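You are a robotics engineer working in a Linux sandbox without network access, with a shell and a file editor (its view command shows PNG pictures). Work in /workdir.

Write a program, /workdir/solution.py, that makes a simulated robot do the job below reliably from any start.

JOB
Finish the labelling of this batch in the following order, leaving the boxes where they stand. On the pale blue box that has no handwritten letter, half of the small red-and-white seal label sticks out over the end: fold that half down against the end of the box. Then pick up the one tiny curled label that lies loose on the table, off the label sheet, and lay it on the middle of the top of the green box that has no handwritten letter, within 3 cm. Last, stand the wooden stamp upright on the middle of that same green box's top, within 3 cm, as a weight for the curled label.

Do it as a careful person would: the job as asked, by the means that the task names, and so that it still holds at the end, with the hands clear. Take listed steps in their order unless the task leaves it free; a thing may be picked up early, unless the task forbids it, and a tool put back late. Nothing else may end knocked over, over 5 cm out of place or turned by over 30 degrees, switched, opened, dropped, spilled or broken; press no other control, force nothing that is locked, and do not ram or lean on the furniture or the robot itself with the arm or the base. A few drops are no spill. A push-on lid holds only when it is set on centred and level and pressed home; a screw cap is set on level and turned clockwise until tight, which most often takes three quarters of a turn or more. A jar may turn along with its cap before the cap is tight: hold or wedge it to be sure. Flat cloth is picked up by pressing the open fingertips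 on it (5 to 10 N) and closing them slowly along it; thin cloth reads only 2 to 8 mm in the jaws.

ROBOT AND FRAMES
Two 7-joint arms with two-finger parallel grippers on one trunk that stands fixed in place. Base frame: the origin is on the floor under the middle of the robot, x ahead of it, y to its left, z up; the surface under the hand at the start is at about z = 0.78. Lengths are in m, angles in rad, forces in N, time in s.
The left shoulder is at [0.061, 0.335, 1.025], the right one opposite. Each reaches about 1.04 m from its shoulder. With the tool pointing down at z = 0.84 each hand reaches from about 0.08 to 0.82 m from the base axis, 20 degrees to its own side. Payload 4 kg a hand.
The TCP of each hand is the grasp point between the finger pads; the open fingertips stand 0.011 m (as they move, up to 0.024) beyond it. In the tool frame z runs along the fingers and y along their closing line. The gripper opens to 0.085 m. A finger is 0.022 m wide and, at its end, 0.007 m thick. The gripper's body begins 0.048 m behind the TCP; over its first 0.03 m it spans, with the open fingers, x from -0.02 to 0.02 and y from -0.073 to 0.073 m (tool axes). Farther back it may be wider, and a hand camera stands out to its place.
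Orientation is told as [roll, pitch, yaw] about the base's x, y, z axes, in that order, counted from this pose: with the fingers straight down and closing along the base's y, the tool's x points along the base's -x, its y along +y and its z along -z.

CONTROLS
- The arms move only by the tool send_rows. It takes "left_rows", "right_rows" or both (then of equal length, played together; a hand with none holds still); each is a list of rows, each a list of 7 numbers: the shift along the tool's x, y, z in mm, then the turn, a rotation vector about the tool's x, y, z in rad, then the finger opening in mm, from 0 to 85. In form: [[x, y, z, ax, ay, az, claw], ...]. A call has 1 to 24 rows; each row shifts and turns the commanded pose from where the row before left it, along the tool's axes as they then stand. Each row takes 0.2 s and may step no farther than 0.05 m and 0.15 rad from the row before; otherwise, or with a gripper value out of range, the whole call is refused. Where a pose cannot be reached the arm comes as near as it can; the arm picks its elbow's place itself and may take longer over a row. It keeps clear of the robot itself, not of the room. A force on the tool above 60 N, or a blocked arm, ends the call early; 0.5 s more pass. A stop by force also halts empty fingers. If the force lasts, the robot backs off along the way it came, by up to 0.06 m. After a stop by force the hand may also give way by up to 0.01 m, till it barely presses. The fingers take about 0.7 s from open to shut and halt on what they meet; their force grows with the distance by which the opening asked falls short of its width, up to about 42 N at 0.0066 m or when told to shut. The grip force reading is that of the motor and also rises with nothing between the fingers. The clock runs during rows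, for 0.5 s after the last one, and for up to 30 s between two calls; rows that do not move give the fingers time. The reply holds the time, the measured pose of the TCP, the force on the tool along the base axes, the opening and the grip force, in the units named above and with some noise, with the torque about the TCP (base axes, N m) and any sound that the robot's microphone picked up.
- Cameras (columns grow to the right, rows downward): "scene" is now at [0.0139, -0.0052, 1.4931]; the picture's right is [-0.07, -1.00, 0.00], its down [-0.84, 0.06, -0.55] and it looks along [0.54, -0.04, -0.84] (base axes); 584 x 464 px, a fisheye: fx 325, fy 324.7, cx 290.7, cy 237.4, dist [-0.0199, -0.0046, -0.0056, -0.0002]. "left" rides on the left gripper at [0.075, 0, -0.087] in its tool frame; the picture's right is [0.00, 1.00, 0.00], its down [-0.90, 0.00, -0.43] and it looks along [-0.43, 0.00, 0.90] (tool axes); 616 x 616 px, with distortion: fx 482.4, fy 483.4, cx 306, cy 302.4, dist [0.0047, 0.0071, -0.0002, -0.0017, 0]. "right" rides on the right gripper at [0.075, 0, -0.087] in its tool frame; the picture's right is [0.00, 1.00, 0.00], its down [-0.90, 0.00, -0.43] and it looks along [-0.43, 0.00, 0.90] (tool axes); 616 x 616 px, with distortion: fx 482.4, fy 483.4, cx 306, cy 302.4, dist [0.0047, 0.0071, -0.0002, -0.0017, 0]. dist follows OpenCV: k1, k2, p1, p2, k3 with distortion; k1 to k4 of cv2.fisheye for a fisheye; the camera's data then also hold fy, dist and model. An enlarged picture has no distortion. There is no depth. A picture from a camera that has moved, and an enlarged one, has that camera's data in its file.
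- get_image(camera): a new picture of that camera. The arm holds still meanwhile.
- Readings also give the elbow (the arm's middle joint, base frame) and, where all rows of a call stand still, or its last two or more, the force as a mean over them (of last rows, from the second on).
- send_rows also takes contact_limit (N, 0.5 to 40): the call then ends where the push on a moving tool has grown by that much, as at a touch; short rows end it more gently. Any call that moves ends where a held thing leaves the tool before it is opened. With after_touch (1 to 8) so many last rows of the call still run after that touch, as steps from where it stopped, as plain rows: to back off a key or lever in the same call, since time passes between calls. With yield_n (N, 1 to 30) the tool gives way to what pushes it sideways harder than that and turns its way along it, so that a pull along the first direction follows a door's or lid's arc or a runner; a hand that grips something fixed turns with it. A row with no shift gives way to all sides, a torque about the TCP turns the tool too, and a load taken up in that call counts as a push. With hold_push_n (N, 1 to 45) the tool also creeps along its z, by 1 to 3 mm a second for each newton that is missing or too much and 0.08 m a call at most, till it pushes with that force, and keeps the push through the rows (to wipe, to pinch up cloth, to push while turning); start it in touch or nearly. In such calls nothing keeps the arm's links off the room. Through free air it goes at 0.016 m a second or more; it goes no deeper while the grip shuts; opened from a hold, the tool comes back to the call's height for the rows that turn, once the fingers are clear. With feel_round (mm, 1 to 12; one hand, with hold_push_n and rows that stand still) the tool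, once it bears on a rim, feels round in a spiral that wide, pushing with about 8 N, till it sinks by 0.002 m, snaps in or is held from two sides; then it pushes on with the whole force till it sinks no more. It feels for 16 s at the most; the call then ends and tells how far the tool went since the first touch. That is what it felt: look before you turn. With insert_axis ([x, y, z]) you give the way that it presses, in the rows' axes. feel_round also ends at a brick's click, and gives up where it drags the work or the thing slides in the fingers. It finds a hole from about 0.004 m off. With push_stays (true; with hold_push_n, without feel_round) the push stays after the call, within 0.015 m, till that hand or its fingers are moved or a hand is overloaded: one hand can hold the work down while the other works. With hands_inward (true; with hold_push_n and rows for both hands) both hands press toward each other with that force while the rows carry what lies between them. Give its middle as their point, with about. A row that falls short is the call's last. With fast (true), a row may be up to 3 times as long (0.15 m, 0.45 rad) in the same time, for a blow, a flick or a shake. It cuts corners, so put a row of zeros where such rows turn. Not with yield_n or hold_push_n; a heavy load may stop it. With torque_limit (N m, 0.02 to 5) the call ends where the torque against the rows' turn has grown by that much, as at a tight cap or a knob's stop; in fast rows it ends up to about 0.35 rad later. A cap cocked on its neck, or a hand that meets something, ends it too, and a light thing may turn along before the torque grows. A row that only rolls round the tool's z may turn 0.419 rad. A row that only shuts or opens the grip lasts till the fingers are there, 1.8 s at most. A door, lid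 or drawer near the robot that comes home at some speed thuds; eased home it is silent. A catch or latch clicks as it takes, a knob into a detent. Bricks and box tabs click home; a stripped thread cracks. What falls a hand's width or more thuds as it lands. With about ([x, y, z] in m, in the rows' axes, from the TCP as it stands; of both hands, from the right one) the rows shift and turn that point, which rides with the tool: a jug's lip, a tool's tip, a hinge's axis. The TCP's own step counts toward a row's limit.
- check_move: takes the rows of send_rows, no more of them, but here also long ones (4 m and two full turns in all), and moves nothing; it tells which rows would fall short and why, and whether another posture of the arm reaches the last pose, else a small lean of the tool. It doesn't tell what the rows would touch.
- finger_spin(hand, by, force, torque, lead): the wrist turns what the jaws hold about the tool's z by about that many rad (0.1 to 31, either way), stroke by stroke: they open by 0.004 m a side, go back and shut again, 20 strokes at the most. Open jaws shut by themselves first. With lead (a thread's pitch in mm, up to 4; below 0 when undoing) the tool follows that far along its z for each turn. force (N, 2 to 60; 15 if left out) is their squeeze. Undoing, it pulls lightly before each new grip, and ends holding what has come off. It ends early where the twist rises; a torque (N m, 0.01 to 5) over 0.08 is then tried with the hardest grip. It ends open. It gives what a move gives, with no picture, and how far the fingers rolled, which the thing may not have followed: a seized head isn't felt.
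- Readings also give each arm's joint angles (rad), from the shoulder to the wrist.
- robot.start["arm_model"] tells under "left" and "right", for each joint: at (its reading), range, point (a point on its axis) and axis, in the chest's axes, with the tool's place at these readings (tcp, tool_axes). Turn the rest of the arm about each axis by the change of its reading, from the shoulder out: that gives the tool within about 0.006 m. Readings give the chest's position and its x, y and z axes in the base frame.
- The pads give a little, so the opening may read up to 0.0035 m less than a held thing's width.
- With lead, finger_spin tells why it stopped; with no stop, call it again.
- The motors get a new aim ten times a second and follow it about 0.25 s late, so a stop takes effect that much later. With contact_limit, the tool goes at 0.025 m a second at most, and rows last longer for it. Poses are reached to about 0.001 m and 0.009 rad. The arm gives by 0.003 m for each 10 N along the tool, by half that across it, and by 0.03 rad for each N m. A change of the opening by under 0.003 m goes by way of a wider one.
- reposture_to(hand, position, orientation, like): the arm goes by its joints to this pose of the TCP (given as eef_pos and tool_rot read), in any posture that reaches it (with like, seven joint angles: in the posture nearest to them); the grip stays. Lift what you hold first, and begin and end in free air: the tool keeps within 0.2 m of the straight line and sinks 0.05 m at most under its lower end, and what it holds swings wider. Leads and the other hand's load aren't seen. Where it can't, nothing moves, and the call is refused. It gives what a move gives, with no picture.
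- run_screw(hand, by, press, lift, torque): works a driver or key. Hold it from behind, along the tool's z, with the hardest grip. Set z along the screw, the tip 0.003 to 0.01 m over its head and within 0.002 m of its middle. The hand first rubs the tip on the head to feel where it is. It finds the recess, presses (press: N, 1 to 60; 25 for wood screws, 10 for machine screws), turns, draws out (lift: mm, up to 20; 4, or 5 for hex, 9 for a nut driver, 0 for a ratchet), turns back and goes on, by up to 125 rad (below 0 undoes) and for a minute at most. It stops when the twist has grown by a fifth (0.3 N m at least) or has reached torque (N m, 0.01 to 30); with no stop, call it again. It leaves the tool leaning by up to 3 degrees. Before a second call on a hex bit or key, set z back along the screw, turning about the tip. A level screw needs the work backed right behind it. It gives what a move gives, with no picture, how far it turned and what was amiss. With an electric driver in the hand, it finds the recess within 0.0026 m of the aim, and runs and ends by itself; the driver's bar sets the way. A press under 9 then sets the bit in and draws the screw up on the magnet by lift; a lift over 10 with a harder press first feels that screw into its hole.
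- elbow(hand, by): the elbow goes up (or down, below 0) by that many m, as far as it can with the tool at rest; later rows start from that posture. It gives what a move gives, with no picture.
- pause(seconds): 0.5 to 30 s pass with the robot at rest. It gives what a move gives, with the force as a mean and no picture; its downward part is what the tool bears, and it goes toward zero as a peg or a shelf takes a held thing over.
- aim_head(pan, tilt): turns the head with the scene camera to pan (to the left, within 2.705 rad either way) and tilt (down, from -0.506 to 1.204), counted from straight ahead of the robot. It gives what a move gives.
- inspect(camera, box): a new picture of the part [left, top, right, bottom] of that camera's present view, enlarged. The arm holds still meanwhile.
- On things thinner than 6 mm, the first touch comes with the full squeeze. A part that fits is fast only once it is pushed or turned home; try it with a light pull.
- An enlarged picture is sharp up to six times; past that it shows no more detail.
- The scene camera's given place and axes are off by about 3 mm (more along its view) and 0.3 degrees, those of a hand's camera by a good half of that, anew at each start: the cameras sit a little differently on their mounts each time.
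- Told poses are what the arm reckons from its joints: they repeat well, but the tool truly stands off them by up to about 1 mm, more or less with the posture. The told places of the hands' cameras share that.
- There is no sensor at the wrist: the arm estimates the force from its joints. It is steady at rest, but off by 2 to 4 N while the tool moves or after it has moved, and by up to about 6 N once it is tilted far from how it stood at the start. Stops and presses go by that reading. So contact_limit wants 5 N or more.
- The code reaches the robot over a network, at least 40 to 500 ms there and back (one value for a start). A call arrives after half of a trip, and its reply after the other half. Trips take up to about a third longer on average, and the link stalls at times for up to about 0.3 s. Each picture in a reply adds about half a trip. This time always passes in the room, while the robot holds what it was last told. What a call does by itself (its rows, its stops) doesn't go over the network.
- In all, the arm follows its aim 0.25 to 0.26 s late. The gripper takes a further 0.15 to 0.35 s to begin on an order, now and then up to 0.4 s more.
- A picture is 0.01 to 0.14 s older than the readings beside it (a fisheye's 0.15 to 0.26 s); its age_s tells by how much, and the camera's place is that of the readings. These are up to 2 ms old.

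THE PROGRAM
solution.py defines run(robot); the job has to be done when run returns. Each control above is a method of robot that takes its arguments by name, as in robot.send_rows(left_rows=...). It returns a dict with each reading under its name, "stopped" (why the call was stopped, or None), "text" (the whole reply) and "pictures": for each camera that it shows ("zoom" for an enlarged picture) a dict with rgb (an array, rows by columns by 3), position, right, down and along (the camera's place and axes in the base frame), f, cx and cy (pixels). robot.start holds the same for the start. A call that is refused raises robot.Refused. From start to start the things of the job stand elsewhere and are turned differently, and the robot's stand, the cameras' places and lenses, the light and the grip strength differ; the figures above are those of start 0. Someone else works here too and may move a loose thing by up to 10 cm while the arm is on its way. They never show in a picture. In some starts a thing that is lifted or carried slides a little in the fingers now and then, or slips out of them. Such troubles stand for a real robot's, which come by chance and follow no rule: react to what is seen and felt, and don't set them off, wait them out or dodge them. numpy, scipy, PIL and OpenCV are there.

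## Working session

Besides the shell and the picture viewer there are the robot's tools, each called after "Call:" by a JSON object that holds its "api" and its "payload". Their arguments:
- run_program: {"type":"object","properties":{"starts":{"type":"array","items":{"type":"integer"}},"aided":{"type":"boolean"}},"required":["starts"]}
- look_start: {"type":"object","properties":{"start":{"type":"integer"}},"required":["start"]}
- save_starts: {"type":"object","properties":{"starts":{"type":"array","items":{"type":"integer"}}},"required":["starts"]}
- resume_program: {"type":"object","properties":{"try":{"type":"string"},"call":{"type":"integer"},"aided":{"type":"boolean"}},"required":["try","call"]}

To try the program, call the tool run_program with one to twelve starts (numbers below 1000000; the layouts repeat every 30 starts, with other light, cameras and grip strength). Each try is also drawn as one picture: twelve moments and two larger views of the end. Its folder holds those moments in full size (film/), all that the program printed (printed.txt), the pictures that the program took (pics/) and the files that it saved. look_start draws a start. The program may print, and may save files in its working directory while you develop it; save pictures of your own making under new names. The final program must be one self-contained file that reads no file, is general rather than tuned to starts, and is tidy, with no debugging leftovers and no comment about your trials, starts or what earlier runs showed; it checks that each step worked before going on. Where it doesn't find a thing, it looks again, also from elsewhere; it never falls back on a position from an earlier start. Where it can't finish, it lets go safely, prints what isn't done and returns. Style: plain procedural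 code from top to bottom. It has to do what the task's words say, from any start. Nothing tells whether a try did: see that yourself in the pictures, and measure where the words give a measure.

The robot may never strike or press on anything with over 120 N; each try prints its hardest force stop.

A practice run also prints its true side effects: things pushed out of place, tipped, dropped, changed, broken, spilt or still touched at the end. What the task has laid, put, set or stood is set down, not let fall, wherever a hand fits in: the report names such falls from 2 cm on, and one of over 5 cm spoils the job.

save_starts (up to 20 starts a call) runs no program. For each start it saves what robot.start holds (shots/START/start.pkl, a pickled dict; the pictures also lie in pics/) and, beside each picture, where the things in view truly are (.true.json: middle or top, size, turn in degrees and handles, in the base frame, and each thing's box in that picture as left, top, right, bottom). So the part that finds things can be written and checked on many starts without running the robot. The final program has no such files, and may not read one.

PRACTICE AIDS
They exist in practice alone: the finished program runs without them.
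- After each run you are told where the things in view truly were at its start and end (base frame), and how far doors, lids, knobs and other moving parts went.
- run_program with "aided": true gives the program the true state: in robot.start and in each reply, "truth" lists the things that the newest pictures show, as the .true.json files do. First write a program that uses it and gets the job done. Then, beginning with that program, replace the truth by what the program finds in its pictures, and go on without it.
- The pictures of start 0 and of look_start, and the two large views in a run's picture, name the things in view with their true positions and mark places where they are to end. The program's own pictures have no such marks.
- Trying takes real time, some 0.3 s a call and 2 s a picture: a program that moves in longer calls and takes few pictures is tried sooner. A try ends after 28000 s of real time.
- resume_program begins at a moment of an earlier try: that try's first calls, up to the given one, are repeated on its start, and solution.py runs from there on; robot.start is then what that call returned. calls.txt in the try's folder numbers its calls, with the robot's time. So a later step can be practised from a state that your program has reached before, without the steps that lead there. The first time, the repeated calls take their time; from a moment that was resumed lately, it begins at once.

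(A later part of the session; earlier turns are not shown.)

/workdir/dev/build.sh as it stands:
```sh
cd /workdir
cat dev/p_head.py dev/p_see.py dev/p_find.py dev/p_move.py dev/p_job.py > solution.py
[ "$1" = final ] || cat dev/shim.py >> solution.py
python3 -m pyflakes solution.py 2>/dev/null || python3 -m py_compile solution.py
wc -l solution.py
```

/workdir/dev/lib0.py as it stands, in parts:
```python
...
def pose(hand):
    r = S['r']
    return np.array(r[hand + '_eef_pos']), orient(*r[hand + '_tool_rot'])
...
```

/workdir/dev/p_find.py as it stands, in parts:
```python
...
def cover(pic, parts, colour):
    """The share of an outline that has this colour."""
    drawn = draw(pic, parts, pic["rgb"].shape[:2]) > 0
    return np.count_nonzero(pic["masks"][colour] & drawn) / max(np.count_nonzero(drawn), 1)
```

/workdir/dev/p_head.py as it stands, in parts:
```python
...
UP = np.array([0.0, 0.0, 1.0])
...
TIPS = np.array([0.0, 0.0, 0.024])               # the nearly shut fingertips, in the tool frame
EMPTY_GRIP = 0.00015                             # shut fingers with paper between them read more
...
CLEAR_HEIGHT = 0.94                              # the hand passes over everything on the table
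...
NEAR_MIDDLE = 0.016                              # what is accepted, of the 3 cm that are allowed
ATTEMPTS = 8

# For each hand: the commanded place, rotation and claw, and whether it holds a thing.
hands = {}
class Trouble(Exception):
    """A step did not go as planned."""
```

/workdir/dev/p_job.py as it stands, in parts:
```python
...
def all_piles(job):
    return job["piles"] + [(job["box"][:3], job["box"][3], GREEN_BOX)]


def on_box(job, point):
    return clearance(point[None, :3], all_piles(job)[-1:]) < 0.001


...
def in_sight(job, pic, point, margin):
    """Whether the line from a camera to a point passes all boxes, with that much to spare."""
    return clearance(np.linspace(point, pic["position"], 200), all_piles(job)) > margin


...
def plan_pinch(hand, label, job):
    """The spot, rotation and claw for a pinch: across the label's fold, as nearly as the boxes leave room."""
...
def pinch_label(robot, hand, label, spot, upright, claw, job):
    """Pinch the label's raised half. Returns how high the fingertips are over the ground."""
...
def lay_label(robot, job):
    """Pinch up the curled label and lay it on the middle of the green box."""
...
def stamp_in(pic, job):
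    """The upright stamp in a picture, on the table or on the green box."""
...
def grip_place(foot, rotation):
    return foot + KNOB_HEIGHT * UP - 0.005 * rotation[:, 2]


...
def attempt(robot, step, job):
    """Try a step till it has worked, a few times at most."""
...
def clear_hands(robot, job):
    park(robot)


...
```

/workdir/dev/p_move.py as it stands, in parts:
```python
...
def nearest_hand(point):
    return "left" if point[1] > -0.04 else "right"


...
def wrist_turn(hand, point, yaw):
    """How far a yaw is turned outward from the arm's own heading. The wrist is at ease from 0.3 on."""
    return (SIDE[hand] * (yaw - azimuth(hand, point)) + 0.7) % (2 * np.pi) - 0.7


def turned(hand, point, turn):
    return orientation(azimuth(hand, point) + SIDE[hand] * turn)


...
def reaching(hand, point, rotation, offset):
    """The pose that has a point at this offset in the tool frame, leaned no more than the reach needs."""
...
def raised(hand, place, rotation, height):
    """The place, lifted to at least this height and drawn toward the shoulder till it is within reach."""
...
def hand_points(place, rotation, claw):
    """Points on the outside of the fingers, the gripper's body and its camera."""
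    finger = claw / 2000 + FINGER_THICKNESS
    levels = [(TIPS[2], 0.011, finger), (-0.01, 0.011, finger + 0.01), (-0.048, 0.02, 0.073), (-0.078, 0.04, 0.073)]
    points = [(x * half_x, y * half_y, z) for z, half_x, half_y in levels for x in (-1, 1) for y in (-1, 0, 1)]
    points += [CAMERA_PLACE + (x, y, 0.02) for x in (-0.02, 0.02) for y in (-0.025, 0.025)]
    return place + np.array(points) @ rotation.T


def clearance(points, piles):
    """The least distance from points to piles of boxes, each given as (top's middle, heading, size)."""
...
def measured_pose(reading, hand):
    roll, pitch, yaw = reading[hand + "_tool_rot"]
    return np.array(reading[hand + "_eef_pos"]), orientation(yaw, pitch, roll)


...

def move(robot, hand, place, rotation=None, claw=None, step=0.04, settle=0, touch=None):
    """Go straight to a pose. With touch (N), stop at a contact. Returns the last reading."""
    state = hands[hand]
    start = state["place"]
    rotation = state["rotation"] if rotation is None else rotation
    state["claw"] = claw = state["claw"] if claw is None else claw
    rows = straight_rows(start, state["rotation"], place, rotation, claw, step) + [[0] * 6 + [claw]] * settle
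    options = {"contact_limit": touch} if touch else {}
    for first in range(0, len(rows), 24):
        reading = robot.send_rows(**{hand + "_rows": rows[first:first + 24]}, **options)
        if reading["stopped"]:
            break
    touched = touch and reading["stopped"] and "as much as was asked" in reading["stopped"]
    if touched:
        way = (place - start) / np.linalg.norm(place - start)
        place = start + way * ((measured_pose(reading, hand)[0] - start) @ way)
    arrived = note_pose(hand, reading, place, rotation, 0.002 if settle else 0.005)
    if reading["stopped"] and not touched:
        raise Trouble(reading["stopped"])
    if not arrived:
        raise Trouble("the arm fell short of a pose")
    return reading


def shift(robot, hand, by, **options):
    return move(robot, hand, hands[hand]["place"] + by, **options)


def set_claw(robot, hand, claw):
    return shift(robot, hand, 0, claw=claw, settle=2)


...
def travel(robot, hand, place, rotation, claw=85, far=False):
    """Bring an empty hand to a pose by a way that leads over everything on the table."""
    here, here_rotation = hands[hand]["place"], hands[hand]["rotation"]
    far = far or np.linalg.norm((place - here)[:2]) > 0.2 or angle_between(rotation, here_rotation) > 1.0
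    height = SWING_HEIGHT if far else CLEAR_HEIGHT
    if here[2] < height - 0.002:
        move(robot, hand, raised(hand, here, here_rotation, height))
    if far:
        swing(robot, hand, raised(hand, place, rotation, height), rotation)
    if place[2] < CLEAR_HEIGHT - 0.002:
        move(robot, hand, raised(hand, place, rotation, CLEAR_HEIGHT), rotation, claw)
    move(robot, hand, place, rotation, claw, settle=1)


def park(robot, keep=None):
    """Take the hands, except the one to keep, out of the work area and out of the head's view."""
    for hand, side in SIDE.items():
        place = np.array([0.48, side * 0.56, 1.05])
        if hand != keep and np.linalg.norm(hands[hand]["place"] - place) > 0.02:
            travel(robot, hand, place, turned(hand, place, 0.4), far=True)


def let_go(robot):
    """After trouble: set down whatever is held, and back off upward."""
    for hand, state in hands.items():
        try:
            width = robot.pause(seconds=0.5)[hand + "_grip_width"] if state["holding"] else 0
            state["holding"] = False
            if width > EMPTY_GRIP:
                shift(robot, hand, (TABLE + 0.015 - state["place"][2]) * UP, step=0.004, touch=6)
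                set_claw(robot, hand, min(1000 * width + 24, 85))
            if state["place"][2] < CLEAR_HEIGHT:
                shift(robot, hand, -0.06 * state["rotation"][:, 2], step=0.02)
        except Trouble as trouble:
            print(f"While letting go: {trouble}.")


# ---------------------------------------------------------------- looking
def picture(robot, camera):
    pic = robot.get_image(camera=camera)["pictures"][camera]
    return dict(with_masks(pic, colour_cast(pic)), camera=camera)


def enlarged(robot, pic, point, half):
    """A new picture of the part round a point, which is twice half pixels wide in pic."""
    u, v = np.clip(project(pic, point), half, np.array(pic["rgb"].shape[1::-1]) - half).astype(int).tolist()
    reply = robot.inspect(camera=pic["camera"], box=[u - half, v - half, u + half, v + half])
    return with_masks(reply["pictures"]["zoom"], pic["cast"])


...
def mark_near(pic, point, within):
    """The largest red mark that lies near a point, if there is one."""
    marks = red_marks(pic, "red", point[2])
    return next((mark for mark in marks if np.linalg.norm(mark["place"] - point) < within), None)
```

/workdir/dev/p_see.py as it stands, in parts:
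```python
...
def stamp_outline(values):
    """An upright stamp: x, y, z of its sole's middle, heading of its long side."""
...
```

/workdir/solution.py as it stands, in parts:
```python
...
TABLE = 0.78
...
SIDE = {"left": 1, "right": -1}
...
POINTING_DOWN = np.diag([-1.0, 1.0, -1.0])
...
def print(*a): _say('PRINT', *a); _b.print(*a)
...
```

```bash
cd /workdir && cat dev/p_job.py
```

```text
# ---------------------------------------------------------------- step 1: the seal

def examine_seal(robot, seal):
    """Measure a seal from close by, and from one side so that the slope of its free half shows."""
    hand = nearest_hand(seal)
    for turn in (0.55, -0.45):
        wide = look_at(robot, hand, seal[:3], 0.19, orientation(seal[3] + SIDE[hand] * turn, -0.45))
        pic = enlarged(robot, wide, seal[:3], 60)
        mark = mark_near(pic, seal[:3], 0.015)
        measured, quality = measure_seal(pic, mark, [seal[2]]) if mark else (None, 0)
        if quality > 0.75:
            return measured
    raise Trouble("the seal was not seen well")


def unlettered_seals(robot, wide, piles):
    """The seals on pale blue boxes without a letter in a hand's picture. All blue piles are noted."""
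    seals = []
    for mark in [mark for mark in red_marks(wide, "pink", BLUE_TOPS[-1]) if mark["pale"] > 0.7][:3]:
        pic = enlarged(robot, wide, mark["place"], 100)
        near = mark_near(pic, mark["place"], 0.01)
        seal, quality = measure_seal(pic, near, BLUE_TOPS) if near else (None, 0)
        if quality > 0.65:
            piles.append((seal[:3] + BLUE_BOX[0] / 2 * ahead(seal[3]), seal[3], BLUE_BOX))
            if seal_box_ink(pic, seal) < LEAST_INK:
                seals.append(seal)
    return seals


def find_seal(robot, wide, piles):
    """The seal that sticks up on a pale blue box without a letter."""
    for mark in [mark for mark in marks_in_view(robot, wide, BLUE_TOPS[-1]) if mark["pale"] > 0.8][:3]:
        hand, point = nearest_hand(mark["place"]), mark["place"]
        pic = look_at(robot, hand, point, 0.28, leaned(hand, point, turned(hand, point, 0.35), 0.3))
        for seal in unlettered_seals(robot, pic, piles):
            seal = examine_seal(robot, seal)
            if seal[4] > FOLDED:
                return seal
    return None


def fold_seal(robot, job):
    """Sweep the free half over the box's edge with the shut fingertips, and press it down."""
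    if "seal" in job:
        job["seal"] = examine_seal(robot, job.pop("seal"))
    else:
        job["seal"] = search(robot, "the loose seal", find_seal, job["piles"])
    seal = job["seal"]
    hand = nearest_hand(seal)
    inward, rotation = ahead(seal[3]), orientation(seal[3], -0.45)
    start = seal[:3] + LABEL_HALF / 2 * UP - rotation @ (TIPS + (FINGER_WIDTH / 2, 0, 0))
    travel(robot, hand, start - 0.025 * inward + 0.03 * UP, rotation, claw=0)
    move(robot, hand, start - 0.018 * inward, step=0.015, settle=1)
    move(robot, hand, start + LABEL_HALF / 2 * inward, step=0.005, touch=6)
    shift(robot, hand, -0.012 * UP, step=0.001, touch=5)
    robot.pause(seconds=1.0)
    shift(robot, hand, 0.04 * UP, step=0.02)

    if examine_seal(robot, seal)[4] > FOLDED:
        raise Trouble("the seal still stands up")


# ---------------------------------------------------------------- step 2: the curled label

def find_green_box(robot, wide, piles):
    """The green box without a letter. The other green piles are noted."""
    found = None
    for pile in green_piles(wide):
        pic = enlarged(robot, wide, pile[:3], 55) if wide["camera"] == "scene" else wide
        pile = follow_pile(pic, pile, 0.015)
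        if found is None and cover(pic, green_outline(pile), "green") > 0.8 and green_box_ink(pic, pile) < LEAST_INK:
            found = pile
        else:
            piles.append((pile[:3], pile[3], GREEN_BOX))
    return found


def examine_box(robot, job):
    """Measure the green box anew from above."""
    if "box" not in job:
        job["box"] = search(robot, "the green box without a letter", find_green_box, job["piles"])
    box = job.pop("box")
    pic = look_at(robot, nearest_hand(box), box[:3], 0.26)
    box = follow_pile(pic, box, 0.1)
    if cover(pic, green_outline(box), "green") < 0.7:
        raise Trouble("the green box was not seen well")
    job["box"] = box


def all_piles(job):
    return job["piles"] + [(job["box"][:3], job["box"][3], GREEN_BOX)]


def on_box(job, point):
    return clearance(point[None, :3], all_piles(job)[-1:]) < 0.001


def off_middle(job, point):
    return np.linalg.norm(point[:2] - job["box"][:2])


def in_sight(job, pic, point, margin):
    """Whether the line from a camera to a point passes all boxes, with that much to spare."""
    return clearance(np.linspace(point, pic["position"], 200), all_piles(job)) > margin


def carrying_height(job, start, body):
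    """The lowest height at which a load passes the boxes on its way. The body's points count from its foot."""
    for height in job["box"][2] + np.array([0.015, 0.05, 0.1]):
        way = np.linspace([*start[:2], height], [*job["box"][:2], height], 30)
        if clearance((way[:, None] + body).reshape(-1, 3), job["piles"]) > 0.012:
            break
    return height


def lies_loose(mark, pic, job):
    """Whether a mark lies alone on the bare table: neither on the sheet nor on a box."""
    return mark["table"] > 0.4 and mark["pink"] < 0.1 and mark["pale"] < 0.3 and in_sight(job, pic, mark["place"], 0)


def examine_label(robot, point, job):
    """The curled label, on the green box or on the table round a point, from the first side that shows it well."""
    hand = nearest_hand(point)
    for turn in (0.35, 1.2, 2.2):
        wide = look_at(robot, hand, point, 0.26, turned(hand, point, turn))
        marks = [mark for mark in red_marks(wide, "pink", job["box"][2]) if on_box(job, mark["place"])]
        marks += [mark for mark in red_marks(wide, "pink", TABLE) if lies_loose(mark, wide, job)]
        for mark in sorted(marks, key=lambda mark: -mark["area"])[:3]:
            pic = enlarged(robot, wide, mark["place"], 55)
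            near = mark_near(pic, mark["place"], 0.012)
            label, quality = measure_label(pic, near, mark["place"][2]) if near else (None, 0)
            if quality > 0.78:
                return label
    return None


def find_label(robot, wide, job):
    for mark in marks_in_view(robot, wide, TABLE):
        label = examine_label(robot, mark["place"], job) if lies_loose(mark, wide, job) else None
        if label is not None:
            return label
    return None


def plan_pinch(hand, label, job):
    """The spot, rotation and claw for a pinch: across the label's fold, as nearly as the boxes leave room."""
    fold, heading = label[:3], label[3]
    yaw = min(heading + np.pi / 2, heading - np.pi / 2, key=lambda yaw: abs(wrist_turn(hand, fold, yaw) - 1.5))
    piles = job["piles"] if on_box(job, fold) else all_piles(job)
    options = [(abs(turn) + 3 * turn ** 2 + 25 * abs(aside) + 6000 * aside ** 2 + 150 * back, turn, aside, back, claw)
               for turn in np.linspace(-1.5, 1.5, 41) for aside in np.linspace(-0.012, 0.012, 13)
               for back, claw in ((0.0, 28), (0.002, 20))]
    for _, turn, aside, back, claw in sorted(options):
        upright = orientation(yaw + turn)
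        spot = fold + aside * upright[:, 0] - back * ahead(heading)
        room = clearance(hand_points(*reaching(hand, spot, upright, TIPS), claw), piles)
        if room > 0.0025 and wrist_turn(hand, spot, yaw + turn) < 3.6:
            return spot, upright, claw
    raise Trouble("there is no room for the fingers round the label")


def pinch_label(robot, hand, label, spot, upright, claw, job):
    """Pinch the label's raised half. Returns how high the fingertips are over the ground."""
    travel(robot, hand, *reaching(hand, spot + 0.08 * UP, upright, TIPS), claw=claw)
    pic = enlarged(robot, picture(robot, hand), spot, 70)
    if in_sight(job, pic, label[:3] + 0.004 * UP, 0.003) and not mark_near(pic, label[:3], 0.01):
        raise Trouble("the label is no longer where it was")

    place, rotation = reaching(hand, spot + 0.012 * UP, upright, TIPS)
    move(robot, hand, place, rotation, step=0.005, settle=1, touch=8)
    shift(robot, hand, -0.018 * UP, step=0.002, touch=5)
    shift(robot, hand, 0.001 * UP, settle=1)
    height = (hands[hand]["place"] + rotation @ TIPS - spot)[2]
    if height > 0.007:
        raise Trouble("the fingers met something before the table")
    if set_claw(robot, hand, 0)[hand + "_grip_width"] < EMPTY_GRIP:
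        set_claw(robot, hand, 12)
        raise Trouble("the fingers missed the label")
    hands[hand]["holding"] = True
    return height


def release_label(robot, hand, goal, upright):
    """Let the label go. While it clings to a finger, pin its flat half with the other one and open again."""
    hands[hand]["holding"] = False
    set_claw(robot, hand, 6)
    shift(robot, hand, 0.002 * UP, claw=24, settle=2)
    for push in (0.001, 0.002, 0.003):
        move(robot, hand, *reaching(hand, goal + 0.06 * UP, upright, TIPS), step=0.015, settle=1)
        if mark_near(enlarged(robot, picture(robot, hand), goal, 120), goal, 0.022):
            return
        move(robot, hand, *reaching(hand, goal + 0.012 * UP, upright, TIPS), claw=4, step=0.015, settle=2)
        shift(robot, hand, -0.018 * UP, step=0.002, touch=5)
        shift(robot, hand, -push * UP, settle=1)
        set_claw(robot, hand, 16)
        shift(robot, hand, 0.012 * UP, claw=24, step=0.003)


def carry_label(robot, label, job):
    hand = nearest_hand(label)
    spot, upright, claw = plan_pinch(hand, label, job)
    height = pinch_label(robot, hand, label, spot, upright, claw, job)
    goal = job["box"][:3] + upright[:, 0] * (upright[:, 0] @ (spot - label[:3]))
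    level = carrying_height(job, spot, hand_points(-upright @ TIPS, upright, 0))
    move(robot, hand, *reaching(hand, np.array([*spot[:2], level]), upright, TIPS), step=0.01)
    move(robot, hand, *reaching(hand, np.array([*goal[:2], level]), upright, TIPS), step=0.02)
    move(robot, hand, *reaching(hand, goal + (height + 0.002) * UP, upright, TIPS), step=0.004, settle=1, touch=5)
    release_label(robot, hand, goal, upright)


def lay_label(robot, job):
    """Pinch up the curled label and lay it on the middle of the green box."""
    examine_box(robot, job)
    label = examine_label(robot, job["box"][:3], job)
    if label is None:
        label = search(robot, "the curled label", find_label, job)
    if off_middle(job, label) > NEAR_MIDDLE:
        carry_label(robot, label, job)
        examine_box(robot, job)
        label = examine_label(robot, job["box"][:3], job)
    if label is None or off_middle(job, label) > NEAR_MIDDLE:
        raise Trouble("the label does not lie on the middle of the box")
    job["label"] = label - [*job["box"][:3], 0, 0]


# ---------------------------------------------------------------- step 3: the stamp

def stamp_in(pic, job):
    """The upright stamp in a picture, on the table or on the green box."""
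    for mask in wooden_patches(pic):
        stamp, quality = measure_stamp(pic, mask, job["box"][2])
        if not on_box(job, stamp):
            stamp, quality = measure_stamp(pic, mask, TABLE)
        if quality > 0.78:
            return stamp
    return None


def find_stamp(robot, wide, job):
    for mask in wooden_patches(wide)[:3]:
        point = on_level(wide, middle_of(mask), TABLE + 0.04)
        stamp = stamp_in(look_at(robot, nearest_hand(point), point, 0.3), job)
        if stamp is not None:
            return stamp
    return None


def plan_grip(stamp, job):
    """The hand, and its rotations at the stamp and at the box, with the least lean and room to spare."""
    knob, goal = stamp[:3] + KNOB_HEIGHT * UP, job["box"][:3] + KNOB_HEIGHT * UP
    plans = []
    for hand in SIDE:
        for turn in (0.3, 0.0, 0.7, 1.1, 1.5, 1.9):
            for lean in np.arange(0, 0.75, 0.03):
                rotations = [leaned(hand, point, turned(hand, point, turn), lean) for point in (knob, goal)]
                poses = list(zip((knob, goal), rotations))
                stretches = [stretch(hand, point + 0.04 * UP, rotation) for point, rotation in poses]
                if max(stretches) < REACH and min(stretches) > 0.25:
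                    room = min(clearance(hand_points(*pose, 60), all_piles(job)) for pose in poses)
                    cost = lean + 0.3 * abs(turn - 0.3) + 0.3 * (hand != nearest_hand(knob)) + 80 * max(0.02 - room, 0)
                    plans.append((cost, hand, *rotations))
    if not plans:
        raise Trouble("the stamp is out of reach")
    return min(plans, key=lambda plan: plan[0])[1:]


def grip_place(foot, rotation):
    return foot + KNOB_HEIGHT * UP - 0.005 * rotation[:, 2]


def grip_stamp(robot, hand, stamp, rotation, job):
    """Grip the stamp by its knob, after a last look from close by. Returns where it stood."""
    travel(robot, hand, grip_place(stamp[:3], rotation) - 0.075 * rotation[:, 2], rotation, claw=60)
    seen = stamp_in(picture(robot, hand), job)
    if seen is None or np.linalg.norm(seen[:3] - stamp[:3]) > 0.015:
        raise Trouble("the stamp is no longer where it was")
    move(robot, hand, grip_place(seen[:3], rotation), step=0.015, settle=1)
    width = set_claw(robot, hand, 0)[hand + "_grip_width"]
    hands[hand]["holding"] = True
    if abs(width - 2 * KNOB_RADIUS) > 0.006:
        raise Trouble("the fingers missed the stamp's knob")
    return seen


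def stand_stamp(robot, job):
    """Carry the stamp by its knob and set it on the label, so that its sole smooths the curl open."""
    stamp = search(robot, "the upright stamp", find_stamp, job)
    if off_middle(job, stamp) < 0.022:
        return
    hand, at_stamp, at_box = plan_grip(stamp, job)
    park(robot, keep=hand)
    stamp = grip_stamp(robot, hand, stamp, at_stamp, job)
    body = np.vstack([corners for corners, _ in stamp_outline(stamp)]) - stamp[:3]
    shift(robot, hand, (carrying_height(job, stamp, body) - stamp[2]) * UP, step=0.015)

    outward = ahead(job["label"][3])
    on_label = job["label"][:3] + 0.002 * outward
    over = grip_place(job["box"][:3] + on_label - 0.012 * outward, at_box)
    move(robot, hand, np.array([over[0], over[1], hands[hand]["place"][2]]), at_box, step=0.02, settle=1)
    job["box"] = follow_pile(picture(robot, hand), job["box"], 0.1)
    goal = grip_place(job["box"][:3] + on_label, at_box)
    move(robot, hand, goal + 0.015 * UP - 0.012 * outward, step=0.004, touch=8)
    move(robot, hand, goal + 0.002 * UP, step=0.003, touch=8)
    shift(robot, hand, -0.012 * UP, step=0.002, touch=6)
    hands[hand]["holding"] = False
    set_claw(robot, hand, 60)
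    shift(robot, hand, -0.09 * at_box[:, 2], step=0.02, settle=1)

    pic = picture(robot, hand)
    job["box"] = follow_pile(pic, job["box"], 0.02)
    stamp = stamp_in(pic, job)
    if stamp is None or off_middle(job, stamp) > 0.022:
        raise Trouble("the stamp does not stand on the middle of the box")


# ---------------------------------------------------------------- the job

def attempt(robot, step, job):
    """Try a step till it has worked, a few times at most."""
    for _ in range(ATTEMPTS):
        try:
            step(robot, job)
            return True
        except (Trouble, robot.Refused) as trouble:
            print(f"Trouble in {step.__name__}: {trouble}.")
            let_go(robot)
    return False


def clear_hands(robot, job):
    park(robot)


def run(robot):
    for hand in SIDE:
        place, rotation = measured_pose(robot.start, hand)
        hands[hand] = {"place": place, "rotation": rotation, "claw": 85, "holding": False}
    robot.aim_head(pan=0.0, tilt=0.85)

    job = {"piles": []}
    steps = [("folding the seal", fold_seal), ("laying the label on the green box", lay_label),
             ("standing the stamp on it", stand_stamp)]
    while steps and attempt(robot, steps[0][1], job):
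        steps.pop(0)
    attempt(robot, clear_hands, job)
    print("Not done: " + ", ".join(name for name, _ in steps) + "." if steps else "The job is done.")
```

```bash
cd /workdir && cat dev/drop.py dev/flick.py dev/shim.py dev/t_pp.py dev/summ.py; ls; ls runs 2>/dev/null | tail -30
```

```text
# ---- dev: label drops
_pinch = pinch_label
_state = {'n': 0}
def pinch_label(robot, hand, label, spot, upright, claw, job):
    height = _pinch(robot, hand, label, spot, upright, claw, job)
    if _state['n'] >= 4: return height
    move(robot, hand, *reaching(hand, np.array([*spot[:2], job['box'][2] + .015]), upright, TIPS), step=0.01)
    _state['n'] += 1
    rng = _state['rng']; top = job['box'][:3]
    _state.setdefault('home', label[:3].copy()); home = _state['home']
    s = rng.uniform(0.05, .24)
    way = (top - home) * [1, 1, 0]
    at = home + s * way; at[2] = top[2] + 0.015
    u = way / np.linalg.norm(way)
    moving = rng.random() < .3
    if moving:
        move(robot, hand, *reaching(hand, at - 0.055 * u, upright, TIPS), step=0.02)
        st = hands[hand]
        rows = [[*map(float, st['rotation'].T @ u * 20), 0, 0, 0, c] for c in (0, 0, 14, 14)]
        robot.send_rows(**{hand + '_rows': rows}); st['place'] = st['place'] + 0.08 * u; st['claw'] = 14
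    else:
        move(robot, hand, *reaching(hand, at, upright, TIPS), step=0.02)
        set_claw(robot, hand, 14)
    hands[hand]['holding'] = False
    raise Trouble(f'DROP at {s:.2f} moving {moving}')
def _run(robot):
    for hand in SIDE:
        place, rotation = measured_pose(robot.start, hand)
        hands[hand] = {"place": place, "rotation": rotation, "claw": 85, "holding": False}
    _state['rng'] = np.random.default_rng(int(robot.start['pictures']['scene']['rgb'].sum()))
    robot.aim_head(pan=0.0, tilt=0.85)
    job = {"piles": []}
    bad = 0
    for _ in range(12):
        try:
            lay_label(robot, job); print('LAID', job['label']); break
        except (Trouble, robot.Refused) as t:
            print('T', t); let_go(robot)
            bad = 0 if 'DROP' in str(t) else bad + 1
            if bad >= 2 or 'not found' in str(t): break
    park(robot)

def _run(robot):
    for hand in SIDE:
        place, rotation = measured_pose(robot.start, hand)
        hands[hand] = {"place": place, "rotation": rotation, "claw": 28 if hand == 'left' else 85, "holding": False}
    hand = 'left'
    tips = hands[hand]['place'] + hands[hand]['rotation'] @ TIPS
    wide = picture(robot, hand)
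    enlarged(robot, wide, tips, 80)
    for claw in (24, 20, 16, 12, 8, 4, 0):
        set_claw(robot, hand, claw)
        enlarged(robot, wide, tips, 80)


# ---- dev shim
import sys as _sys
_log = open('log.txt', 'w')
def _say(*a): _log.write(' '.join(str(x) for x in a) + '\n'); _log.flush()
np.set_printoptions(suppress=True, precision=4, linewidth=200)
def _wrap(name):
    f = globals()[name]
    def g(*a, **k):
        r = f(*a, **k)
        _say('   =', name, r if not name.startswith('plan_') else (r[0], Rotation.from_matrix(r[1] @ POINTING_DOWN).as_euler('xyz')))
        return r
    globals()[name] = g
for _n in ('measure_seal', 'measure_label', 'measure_stamp', 'follow_pile', 'green_box_ink', 'seal_box_ink', 'cover', 'plan_grip', 'carrying_height', 'plan_pinch'): _wrap(_n)
class _Spy:
    def __init__(s, robot): s.r = robot; s.start = robot.start; s.Refused = robot.Refused; s.n = 0
    def __getattr__(s, name):
        f = getattr(s.r, name)
        def g(**k):
            s.n += 1
            fr = _sys._getframe(1); chain = []
            while fr and fr.f_code.co_name != 'attempt' and len(chain) < 5: chain.append(fr.f_code.co_name); fr = fr.f_back
            try: r = f(**k)
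            except s.Refused as e:
                _say(s.n, name, 'REFUSED', e); raise
            h = k.get('hand') or ('left' if 'left_rows' in k else 'right' if 'right_rows' in k else None)
            if h: _say(s.n, r.get('time_s'), '<'.join(chain[:3]), h[0], r[h + '_eef_pos'], r[h + '_tool_rot'], 'F', r[h + '_wrist_force'], 'w', r[h + '_grip_width'], 'J', np.round(r[h + '_joint angles'], 1).tolist(), r['stopped'] or '', *[l for l in r['text'].split('\n') if not l.startswith(('time_s', 'left_', 'right_', 'chest', 'head', 'left joints', 'right joints')) and not r['stopped']])
            else: _say(s.n, r.get('time_s'), name, '<'.join(chain[:3]), k)
            return r
        return g
_run = run
import builtins as _b
def print(*a): _say('PRINT', *a); _b.print(*a)
def run(robot): _run(_Spy(robot))
exec(open('dev/rp.py').read())
exec(open('dev/p_move.py').read()); exec(open('dev/p_job.py').read())
for bx,by in ((.566,-.02),(.716,-.02),(.716,.18)):
  job={'box':np.array([bx,by,.8155,4.745]),'piles':[(np.array([bx+.159,by-.093,.851]),3.24,GREEN_BOX)]}
  for d,h in ((.024,.43),(.013,.93),(.0085,0.05),(.0075,3.1),(.006,0),(.011,1.5),(.003,-1.5)):
    lab=np.array([bx+.026,by+.0755+.001+d,.78,h,1.6]); t=time.time()
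    try: spot,up,claw=plan_pinch('left',lab,job); yaw=Rotation.from_matrix(up@POINTING_DOWN).as_euler('xyz')[2]; print(d,h,np.round((spot-lab[:3])*1000,1),round((yaw-h)%np.pi-np.pi/2,2),claw,round(time.time()-t,2))
    except Trouble as e: print(d,h,e,round(time.time()-t,2))
import sys,re,glob,json,numpy as np
def nums(l): return [float(x) for x in re.findall(r'-?\d+\.?\d*(?:e-?\d+)?',l.replace('float64',''))]
for d in sorted(sum((glob.glob('runs/'+a+'*') for a in sys.argv[1:]),[])):
    n=int(d.split('start')[1]); L=open(d+'/log.txt').read().split('\n')
    T={}
    for f in glob.glob(f'shots/{n%30}/pics/*.true.json'):
        j=json.load(open(f)); T.update({t['name']:t for t in (j if isinstance(j,list) else j['things'])})
    g=lambda k:[nums(l) for l in L if l.startswith('   = '+k)]
    st=[v for v in g('measure_stamp') if v[2]<.79]; s0=T.get('rubber stamp',{}).get('centre',[0,0])
    lb=g('measure_label'); l0=T.get('curled stray label',{}).get('centre',[0,0])
    w=[float(re.search(r' w (\S+)',l).group(1)) for l in L if re.search(r'move<(shift<)?stand_stamp',l)]
    J=np.array([eval(re.search(r'J (\[.*?\])',l).group(1)) for l in L if ' J [' in l])
    plan=[l for l in L if 'plan_grip' in l]
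    print(d[5:],'seal q',[round(v[-1],2) for v in g('measure_seal')],'slope',[round(v[4],2) for v in g('measure_seal')[-2:]],'ink',[round(v[0]*1e6) for v in g('seal_box_ink')+g('green_box_ink')],'cov',round(min(v[0] for v in g('cover')),2) if g('cover') else None,
      'lab q',[round(v[-1],2) for v in lb],'dl',np.round((np.array(lb[0][:2])-l0[:2])*1000) if lb else None,'st q',[round(v[-1],2) for v in st+g('measure_stamp')[-1:]],'ds',[np.round((np.array(v[:2])-s0[:2])*1000).tolist() for v in st[-1:]],
      'Jmax',np.abs(J).max(0)[[0,2,3,5,6]].tolist(),[(p.split("'")[1][0],round(nums(p)[1],2)) for p in plan])
    for l in L:
        if 'PRINT Tr' in l or 'PRINT N' in l or 'PRINT W' in l or 'REFUSED' in l: print('     ',l[:200])
__pycache__
dev
pics
runs
shots
solution.py
start0
v
013_start132
013_start138
013_start144
013_start149
014_start1021
014_start10219
014_start11242
014_start12265
014_start2044
014_start3065
014_start4088
014_start5111
014_start6133
014_start7154
014_start8176
014_start9197
015_start1
015_start2
015_start3
015_start4
016_start3
016_start5
016_start6
016_start7
017_start3
018_start3
018_start5
018_start6
018_start7
019_start5
```

```bash
cd /workdir && mkdir -p dev/bak2 && cp dev/p_*.py dev/bak2/ && python3 - <<'EOF'
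import re
def sub(path, old, new):
    s = open(path).read()
    assert s.count(old) == 1, (path, old[:60], s.count(old))
    open(path, 'w').write(s.replace(old, new))
J='dev/p_job.py'; M='dev/p_move.py'; H='dev/p_head.py'
s=open(J).read()
a=s.index('def plan_pinch'); b=s.index('def release_label')
s=s[:a]+'''def plan_pinch(hand, label, job):
    """The spot and rotation for a pinch: across the label's fold, as nearly as the boxes leave room.

    Where the fingers would stand too far askew, a sweep along their closing line is given as well.
    """
    fold, square = label[:3], label[3] + np.pi / 2
    piles = job["piles"] if on_box(job, fold) else all_piles(job)
    options = [(abs(skew) + 3 * skew ** 2 + 25 * abs(aside) + 6000 * aside ** 2, skew, aside)
               for skew in np.linspace(-1.56, 1.56, 53) for aside in np.linspace(-0.012, 0.012, 13)]
    for _, skew, aside in sorted(options):
        upright = turned(hand, fold, (wrist_turn(hand, fold, square + skew) - 0.1) % np.pi + 0.1)
        spot = fold + aside * upright[:, 0]
        points = hand_points(*reaching(hand, spot, upright, TIPS), PINCH_CLAW)
        homeward = upright[:, 1] * (-1 if upright[0, 1] > 0 else 1)
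        for length in (0.0,) if abs(skew) < 0.5 else (0.035, -0.035):
            if min(clearance(points + way * homeward, piles) for way in (0, length / 2, length)) > 0.0025:
                return spot, upright, length * homeward
    raise Trouble("there is no room for the fingers round the label")


def straddle_label(robot, hand, label, spot, upright, job):
    """Lower the open fingers round the label. Returns how high their tips are over the ground."""
    travel(robot, hand, *reaching(hand, spot + 0.08 * UP, upright, TIPS), claw=PINCH_CLAW)
    pic = enlarged(robot, picture(robot, hand), spot, 70)
    if in_sight(job, pic, label[:3] + 0.004 * UP, 0.003) and not mark_near(pic, label[:3], 0.01):
        raise Trouble("the label is no longer where it was")

    place, rotation = reaching(hand, spot + 0.012 * UP, upright, TIPS)
    move(robot, hand, place, rotation, step=0.005, settle=1, touch=8)
    shift(robot, hand, -0.018 * UP, step=0.002, touch=5)
    shift(robot, hand, 0.001 * UP, settle=1)
    height = (hands[hand]["place"] + rotation @ TIPS - spot)[2]
    if height > 0.007:
        raise Trouble("the fingers met something before the table")
    return height


'''+s[b:]
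open(J,'w').write(s)
sub(J,'''    hand = nearest_hand(label)
    spot, upright, claw = plan_pinch(hand, label, job)
    height = pinch_label(robot, hand, label, spot, upright, claw, job)
''','''    """Pinch the label's raised half, and lay it down on the middle of the box."""
    hand = nearest_hand(label)
    spot, upright, sweep = plan_pinch(hand, label, job)
    height = straddle_label(robot, hand, label, spot, upright, job)
    if sweep.any():
        shift(robot, hand, 0.001 * UP, settle=1)
        shift(robot, hand, sweep, step=0.003, touch=8)
        shift(robot, hand, -0.15 * sweep + 0.002 * UP, settle=1)
        raise Trouble("the label lay askew, and had to be pushed round first")
    if set_claw(robot, hand, 0)[hand + "_grip_width"] < EMPTY_GRIP:
        set_claw(robot, hand, 12)
        raise Trouble("the fingers missed the label")
    hands[hand]["holding"] = True

''')
sub(J,'''    """Grip the stamp by its knob, after a last look from close by. Returns where it stood."""
    travel(robot, hand, grip_place(stamp[:3], rotation) - 0.075 * rotation[:, 2], rotation, claw=60)
    seen = stamp_in(picture(robot, hand), job)
    if seen is None or np.linalg.norm(seen[:3] - stamp[:3]) > 0.015:
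        raise Trouble("the stamp is no longer where it was")
    move(robot, hand, grip_place(seen[:3], rotation), step=0.015, settle=1)
''','''    """Grip the stamp by its knob, looking again as the hand comes down. Returns where it stood."""
    travel(robot, hand, grip_place(stamp[:3], rotation) - 0.075 * rotation[:, 2], rotation, claw=60)
    for gap in (0.04, 0.0):
        seen = stamp_in(picture(robot, hand), job)
        if seen is None or np.linalg.norm(seen[:3] - stamp[:3]) > 0.015:
            raise Trouble("the stamp is no longer where it was")
        move(robot, hand, grip_place(seen[:3], rotation) - gap * rotation[:, 2], step=0.005, settle=1, touch=8)
    if cover(picture(robot, hand), stamp_outline(seen)[1:], "wood") < 0.7:
        raise Trouble("the stamp's knob is not between the fingers")
''')
sub(M,'''    points = [(x * half_x, y * half_y, z) for z, half_x, half_y in levels for x in (-1, 1) for y in (-1, 0, 1)]
''','''    points = [(x * half_x, y * half_y, z) for z, half_x, half_y in levels
              for x in np.linspace(-1, 1, 5) for y in np.linspace(-1, 1, 9)]
''')
sub(M,'''def move(robot, hand, place, rotation=None, claw=None, step=0.04, settle=0, touch=None):
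    """Go straight to a pose. With touch (N), stop at a contact. Returns the last reading."""''',
'''def move(robot, hand, place, rotation=None, claw=None, step=0.04, settle=0, touch=None, exact=True):
    """Go straight to a pose. With touch (N), stop at a contact. Returns the last reading."""''')
sub(M,"    if not arrived:\n","    if exact and not arrived:\n")
sub(M,'''        move(robot, hand, raised(hand, here, here_rotation, height))
''','''        move(robot, hand, raised(hand, here, here_rotation, height), exact=False)
        if hands[hand]["place"][2] < CLEAR_HEIGHT - 0.02:
            raise Trouble("the arm could not rise")
''')
sub(H,'''ATTEMPTS = 8
''','''PINCH_CLAW = 28
ATTEMPTS = 8
''')
EOF
sed -i 's/^    try: spot,up,claw=plan_pinch/    try: spot,up,claw=plan_pinch/' dev/t_pp.py; python3 dev/t_pp.py
```

```text
0.024 0.43 [0. 0. 0.] -0.06 [-0. -0.  0.] 0.0
0.013 0.93 [-3.2  9.5  0. ] -0.6 [ 0.033  0.011 -0.   ] 0.11
0.0085 0.05 [-0.3  6.   0. ] 0.0 [-0. -0.  0.] 0.01
0.0075 3.1 [-0.1  8.   0. ] 0.06 [-0. -0.  0.] 0.03
0.006 0 [ 0. 10.  0.] -0.0 [-0.  0.  0.] 0.03
0.011 1.5 [-3.5 11.5  0. ] -1.2 [ 0.033  0.01  -0.   ] 0.24
0.003 -1.5 [ 0. 12.  0.] 1.5 [-0.035  0.     0.   ] 0.31
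0.024 0.43 [0. 0. 0.] -0.0 [-0. -0.  0.] 0.0
0.013 0.93 [-3.2  9.5  0. ] -0.6 [ 0.033  0.011 -0.   ] 0.14
0.0085 0.05 [-0.3  6.   0. ] -0.0 [-0. -0.  0.] 0.02
0.0075 3.1 [0.3 8.  0. ] -0.0 [-0.  0.  0.] 0.03
0.006 0 [-0.5  8.   0. ] 0.06 [-0. -0.  0.] 0.03
0.011 1.5 [-4.2 11.2  0. ] -1.14 [ 0.033  0.012 -0.   ] 0.29
0.003 -1.5 [ 0. 12.  0.] 1.5 [-0.035  0.     0.   ] 0.39
0.024 0.43 [0. 0. 0.] -0.06 [-0. -0.  0.] 0.0
0.013 0.93 [-3.2  9.5  0. ] -0.6 [ 0.033  0.011 -0.   ] 0.11
0.0085 0.05 [-0.3  6.   0. ] -0.0 [-0. -0.  0.] 0.01
0.0075 3.1 [-0.1  8.   0. ] 0.06 [-0. -0.  0.] 0.03
0.006 0 [ 0. 10.  0.] -0.0 [-0.  0.  0.] 0.03
0.011 1.5 [-3.5 11.5  0. ] -1.2 [ 0.033  0.01  -0.   ] 0.24
0.003 -1.5 [ 0. 12.  0.] 1.5 [-0.035  0.     0.   ] 0.3
```

```bash
cd /workdir && python3 - <<'EOF'
def sub(path, old, new):
    s = open(path).read()
    assert s.count(old) == 1, (path, old[:60], s.count(old))
    open(path, 'w').write(s.replace(old, new))
J='dev/p_job.py'; M='dev/p_move.py'
sub(M,'''def let_go(robot):
    """After trouble: set down whatever is held, and back off upward."""
    for hand, state in hands.items():
        try:
            width = robot.pause(seconds=0.5)[hand + "_grip_width"] if state["holding"] else 0
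            state["holding"] = False
            if width > EMPTY_GRIP:
                shift(robot, hand, (TABLE + 0.015 - state["place"][2]) * UP, step=0.004, touch=6)
                set_claw(robot, hand, min(1000 * width + 24, 85))
            if state["place"][2] < CLEAR_HEIGHT:
                shift(robot, hand, -0.06 * state["rotation"][:, 2], step=0.02)
        except Trouble as trouble:
            print(f"While letting go: {trouble}.")
''','''def let_go(robot):
    """Set down whatever is held, back off upward, and take the hands away."""
    try:
        for hand, state in hands.items():
            width = robot.pause(seconds=0.5)[hand + "_grip_width"] if state["holding"] else 0
            state["holding"] = False
            if width > EMPTY_GRIP:
                shift(robot, hand, (TABLE + 0.015 - state["place"][2]) * UP, step=0.004, touch=6, exact=False)
                set_claw(robot, hand, min(1000 * width + 24, 85))
            if state["place"][2] < CLEAR_HEIGHT:
                shift(robot, hand, -0.06 * state["rotation"][:, 2], step=0.02, exact=False)
        park(robot)
    except (Trouble, robot.Refused) as trouble:
        print(f"Trouble while letting go: {trouble}.")
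''')
sub(J,'''def clear_hands(robot, job):
    park(robot)


''','')
sub(J,"    attempt(robot, clear_hands, job)\n","    let_go(robot)\n")
EOF
cat > dev/drop.py <<'EOF'

# ---- dev: label drops
_ch = carrying_height
_state = {'n': 0}
def carrying_height(job, spot, body):
    if _state['n'] >= 3: return _ch(job, spot, body)
    robot = _state['robot']; hand = [h for h in hands if hands[h]['holding']][0]
    rot = hands[hand]['rotation']; st = hands[hand]
    tips = st['place'] + rot @ TIPS
    top = job['box'][:3]
    shift(robot, hand, (top[2] + .015 - tips[2]) * UP, step=0.01)
    _state['n'] += 1
    rng = _state['rng']
    _state.setdefault('home', spot[:3].copy()); home = _state['home']
    s = rng.uniform(0.1, .22)
    way = (top - home) * [1, 1, 0]
    at = home + s * way; at[2] = top[2] + 0.015
    if _state['n'] > 1 or rng.random() < .7:
        rot = Rotation.from_rotvec(rng.uniform(-1.2, .5) * UP).as_matrix() @ rot if wrist_turn(hand, at, Rotation.from_matrix(rot @ POINTING_DOWN).as_euler('xyz')[2]) > 1.6 else Rotation.from_rotvec(rng.uniform(0, 1.2) * UP).as_matrix() @ rot
    move(robot, hand, at - rot @ TIPS, rot, step=0.02)
    set_claw(robot, hand, 14)
    hands[hand]['holding'] = False
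    raise Trouble(f'DROP at {s:.2f}')
def _run(robot):
    _state['robot'] = robot
    for hand in SIDE:
        place, rotation = measured_pose(robot.start, hand)
        hands[hand] = {"place": place, "rotation": rotation, "claw": 85, "holding": False}
    _state['rng'] = np.random.default_rng(int(robot.start['pictures']['scene']['rgb'].sum()))
    robot.aim_head(pan=0.0, tilt=0.85)
    job = {"piles": []}
    bad = 0
    for _ in range(12):
        try:
            lay_label(robot, job); print('LAID', job['label']); break
        except (Trouble, robot.Refused) as t:
            print('T', t); let_go(robot)
            bad = 0 if 'DROP' in str(t) else bad + 1
            if bad >= 4 or 'not found' in str(t): break
    let_go(robot)
EOF
sh dev/build.sh && cat dev/drop.py >> solution.py
```

```text
1023 solution.py
```

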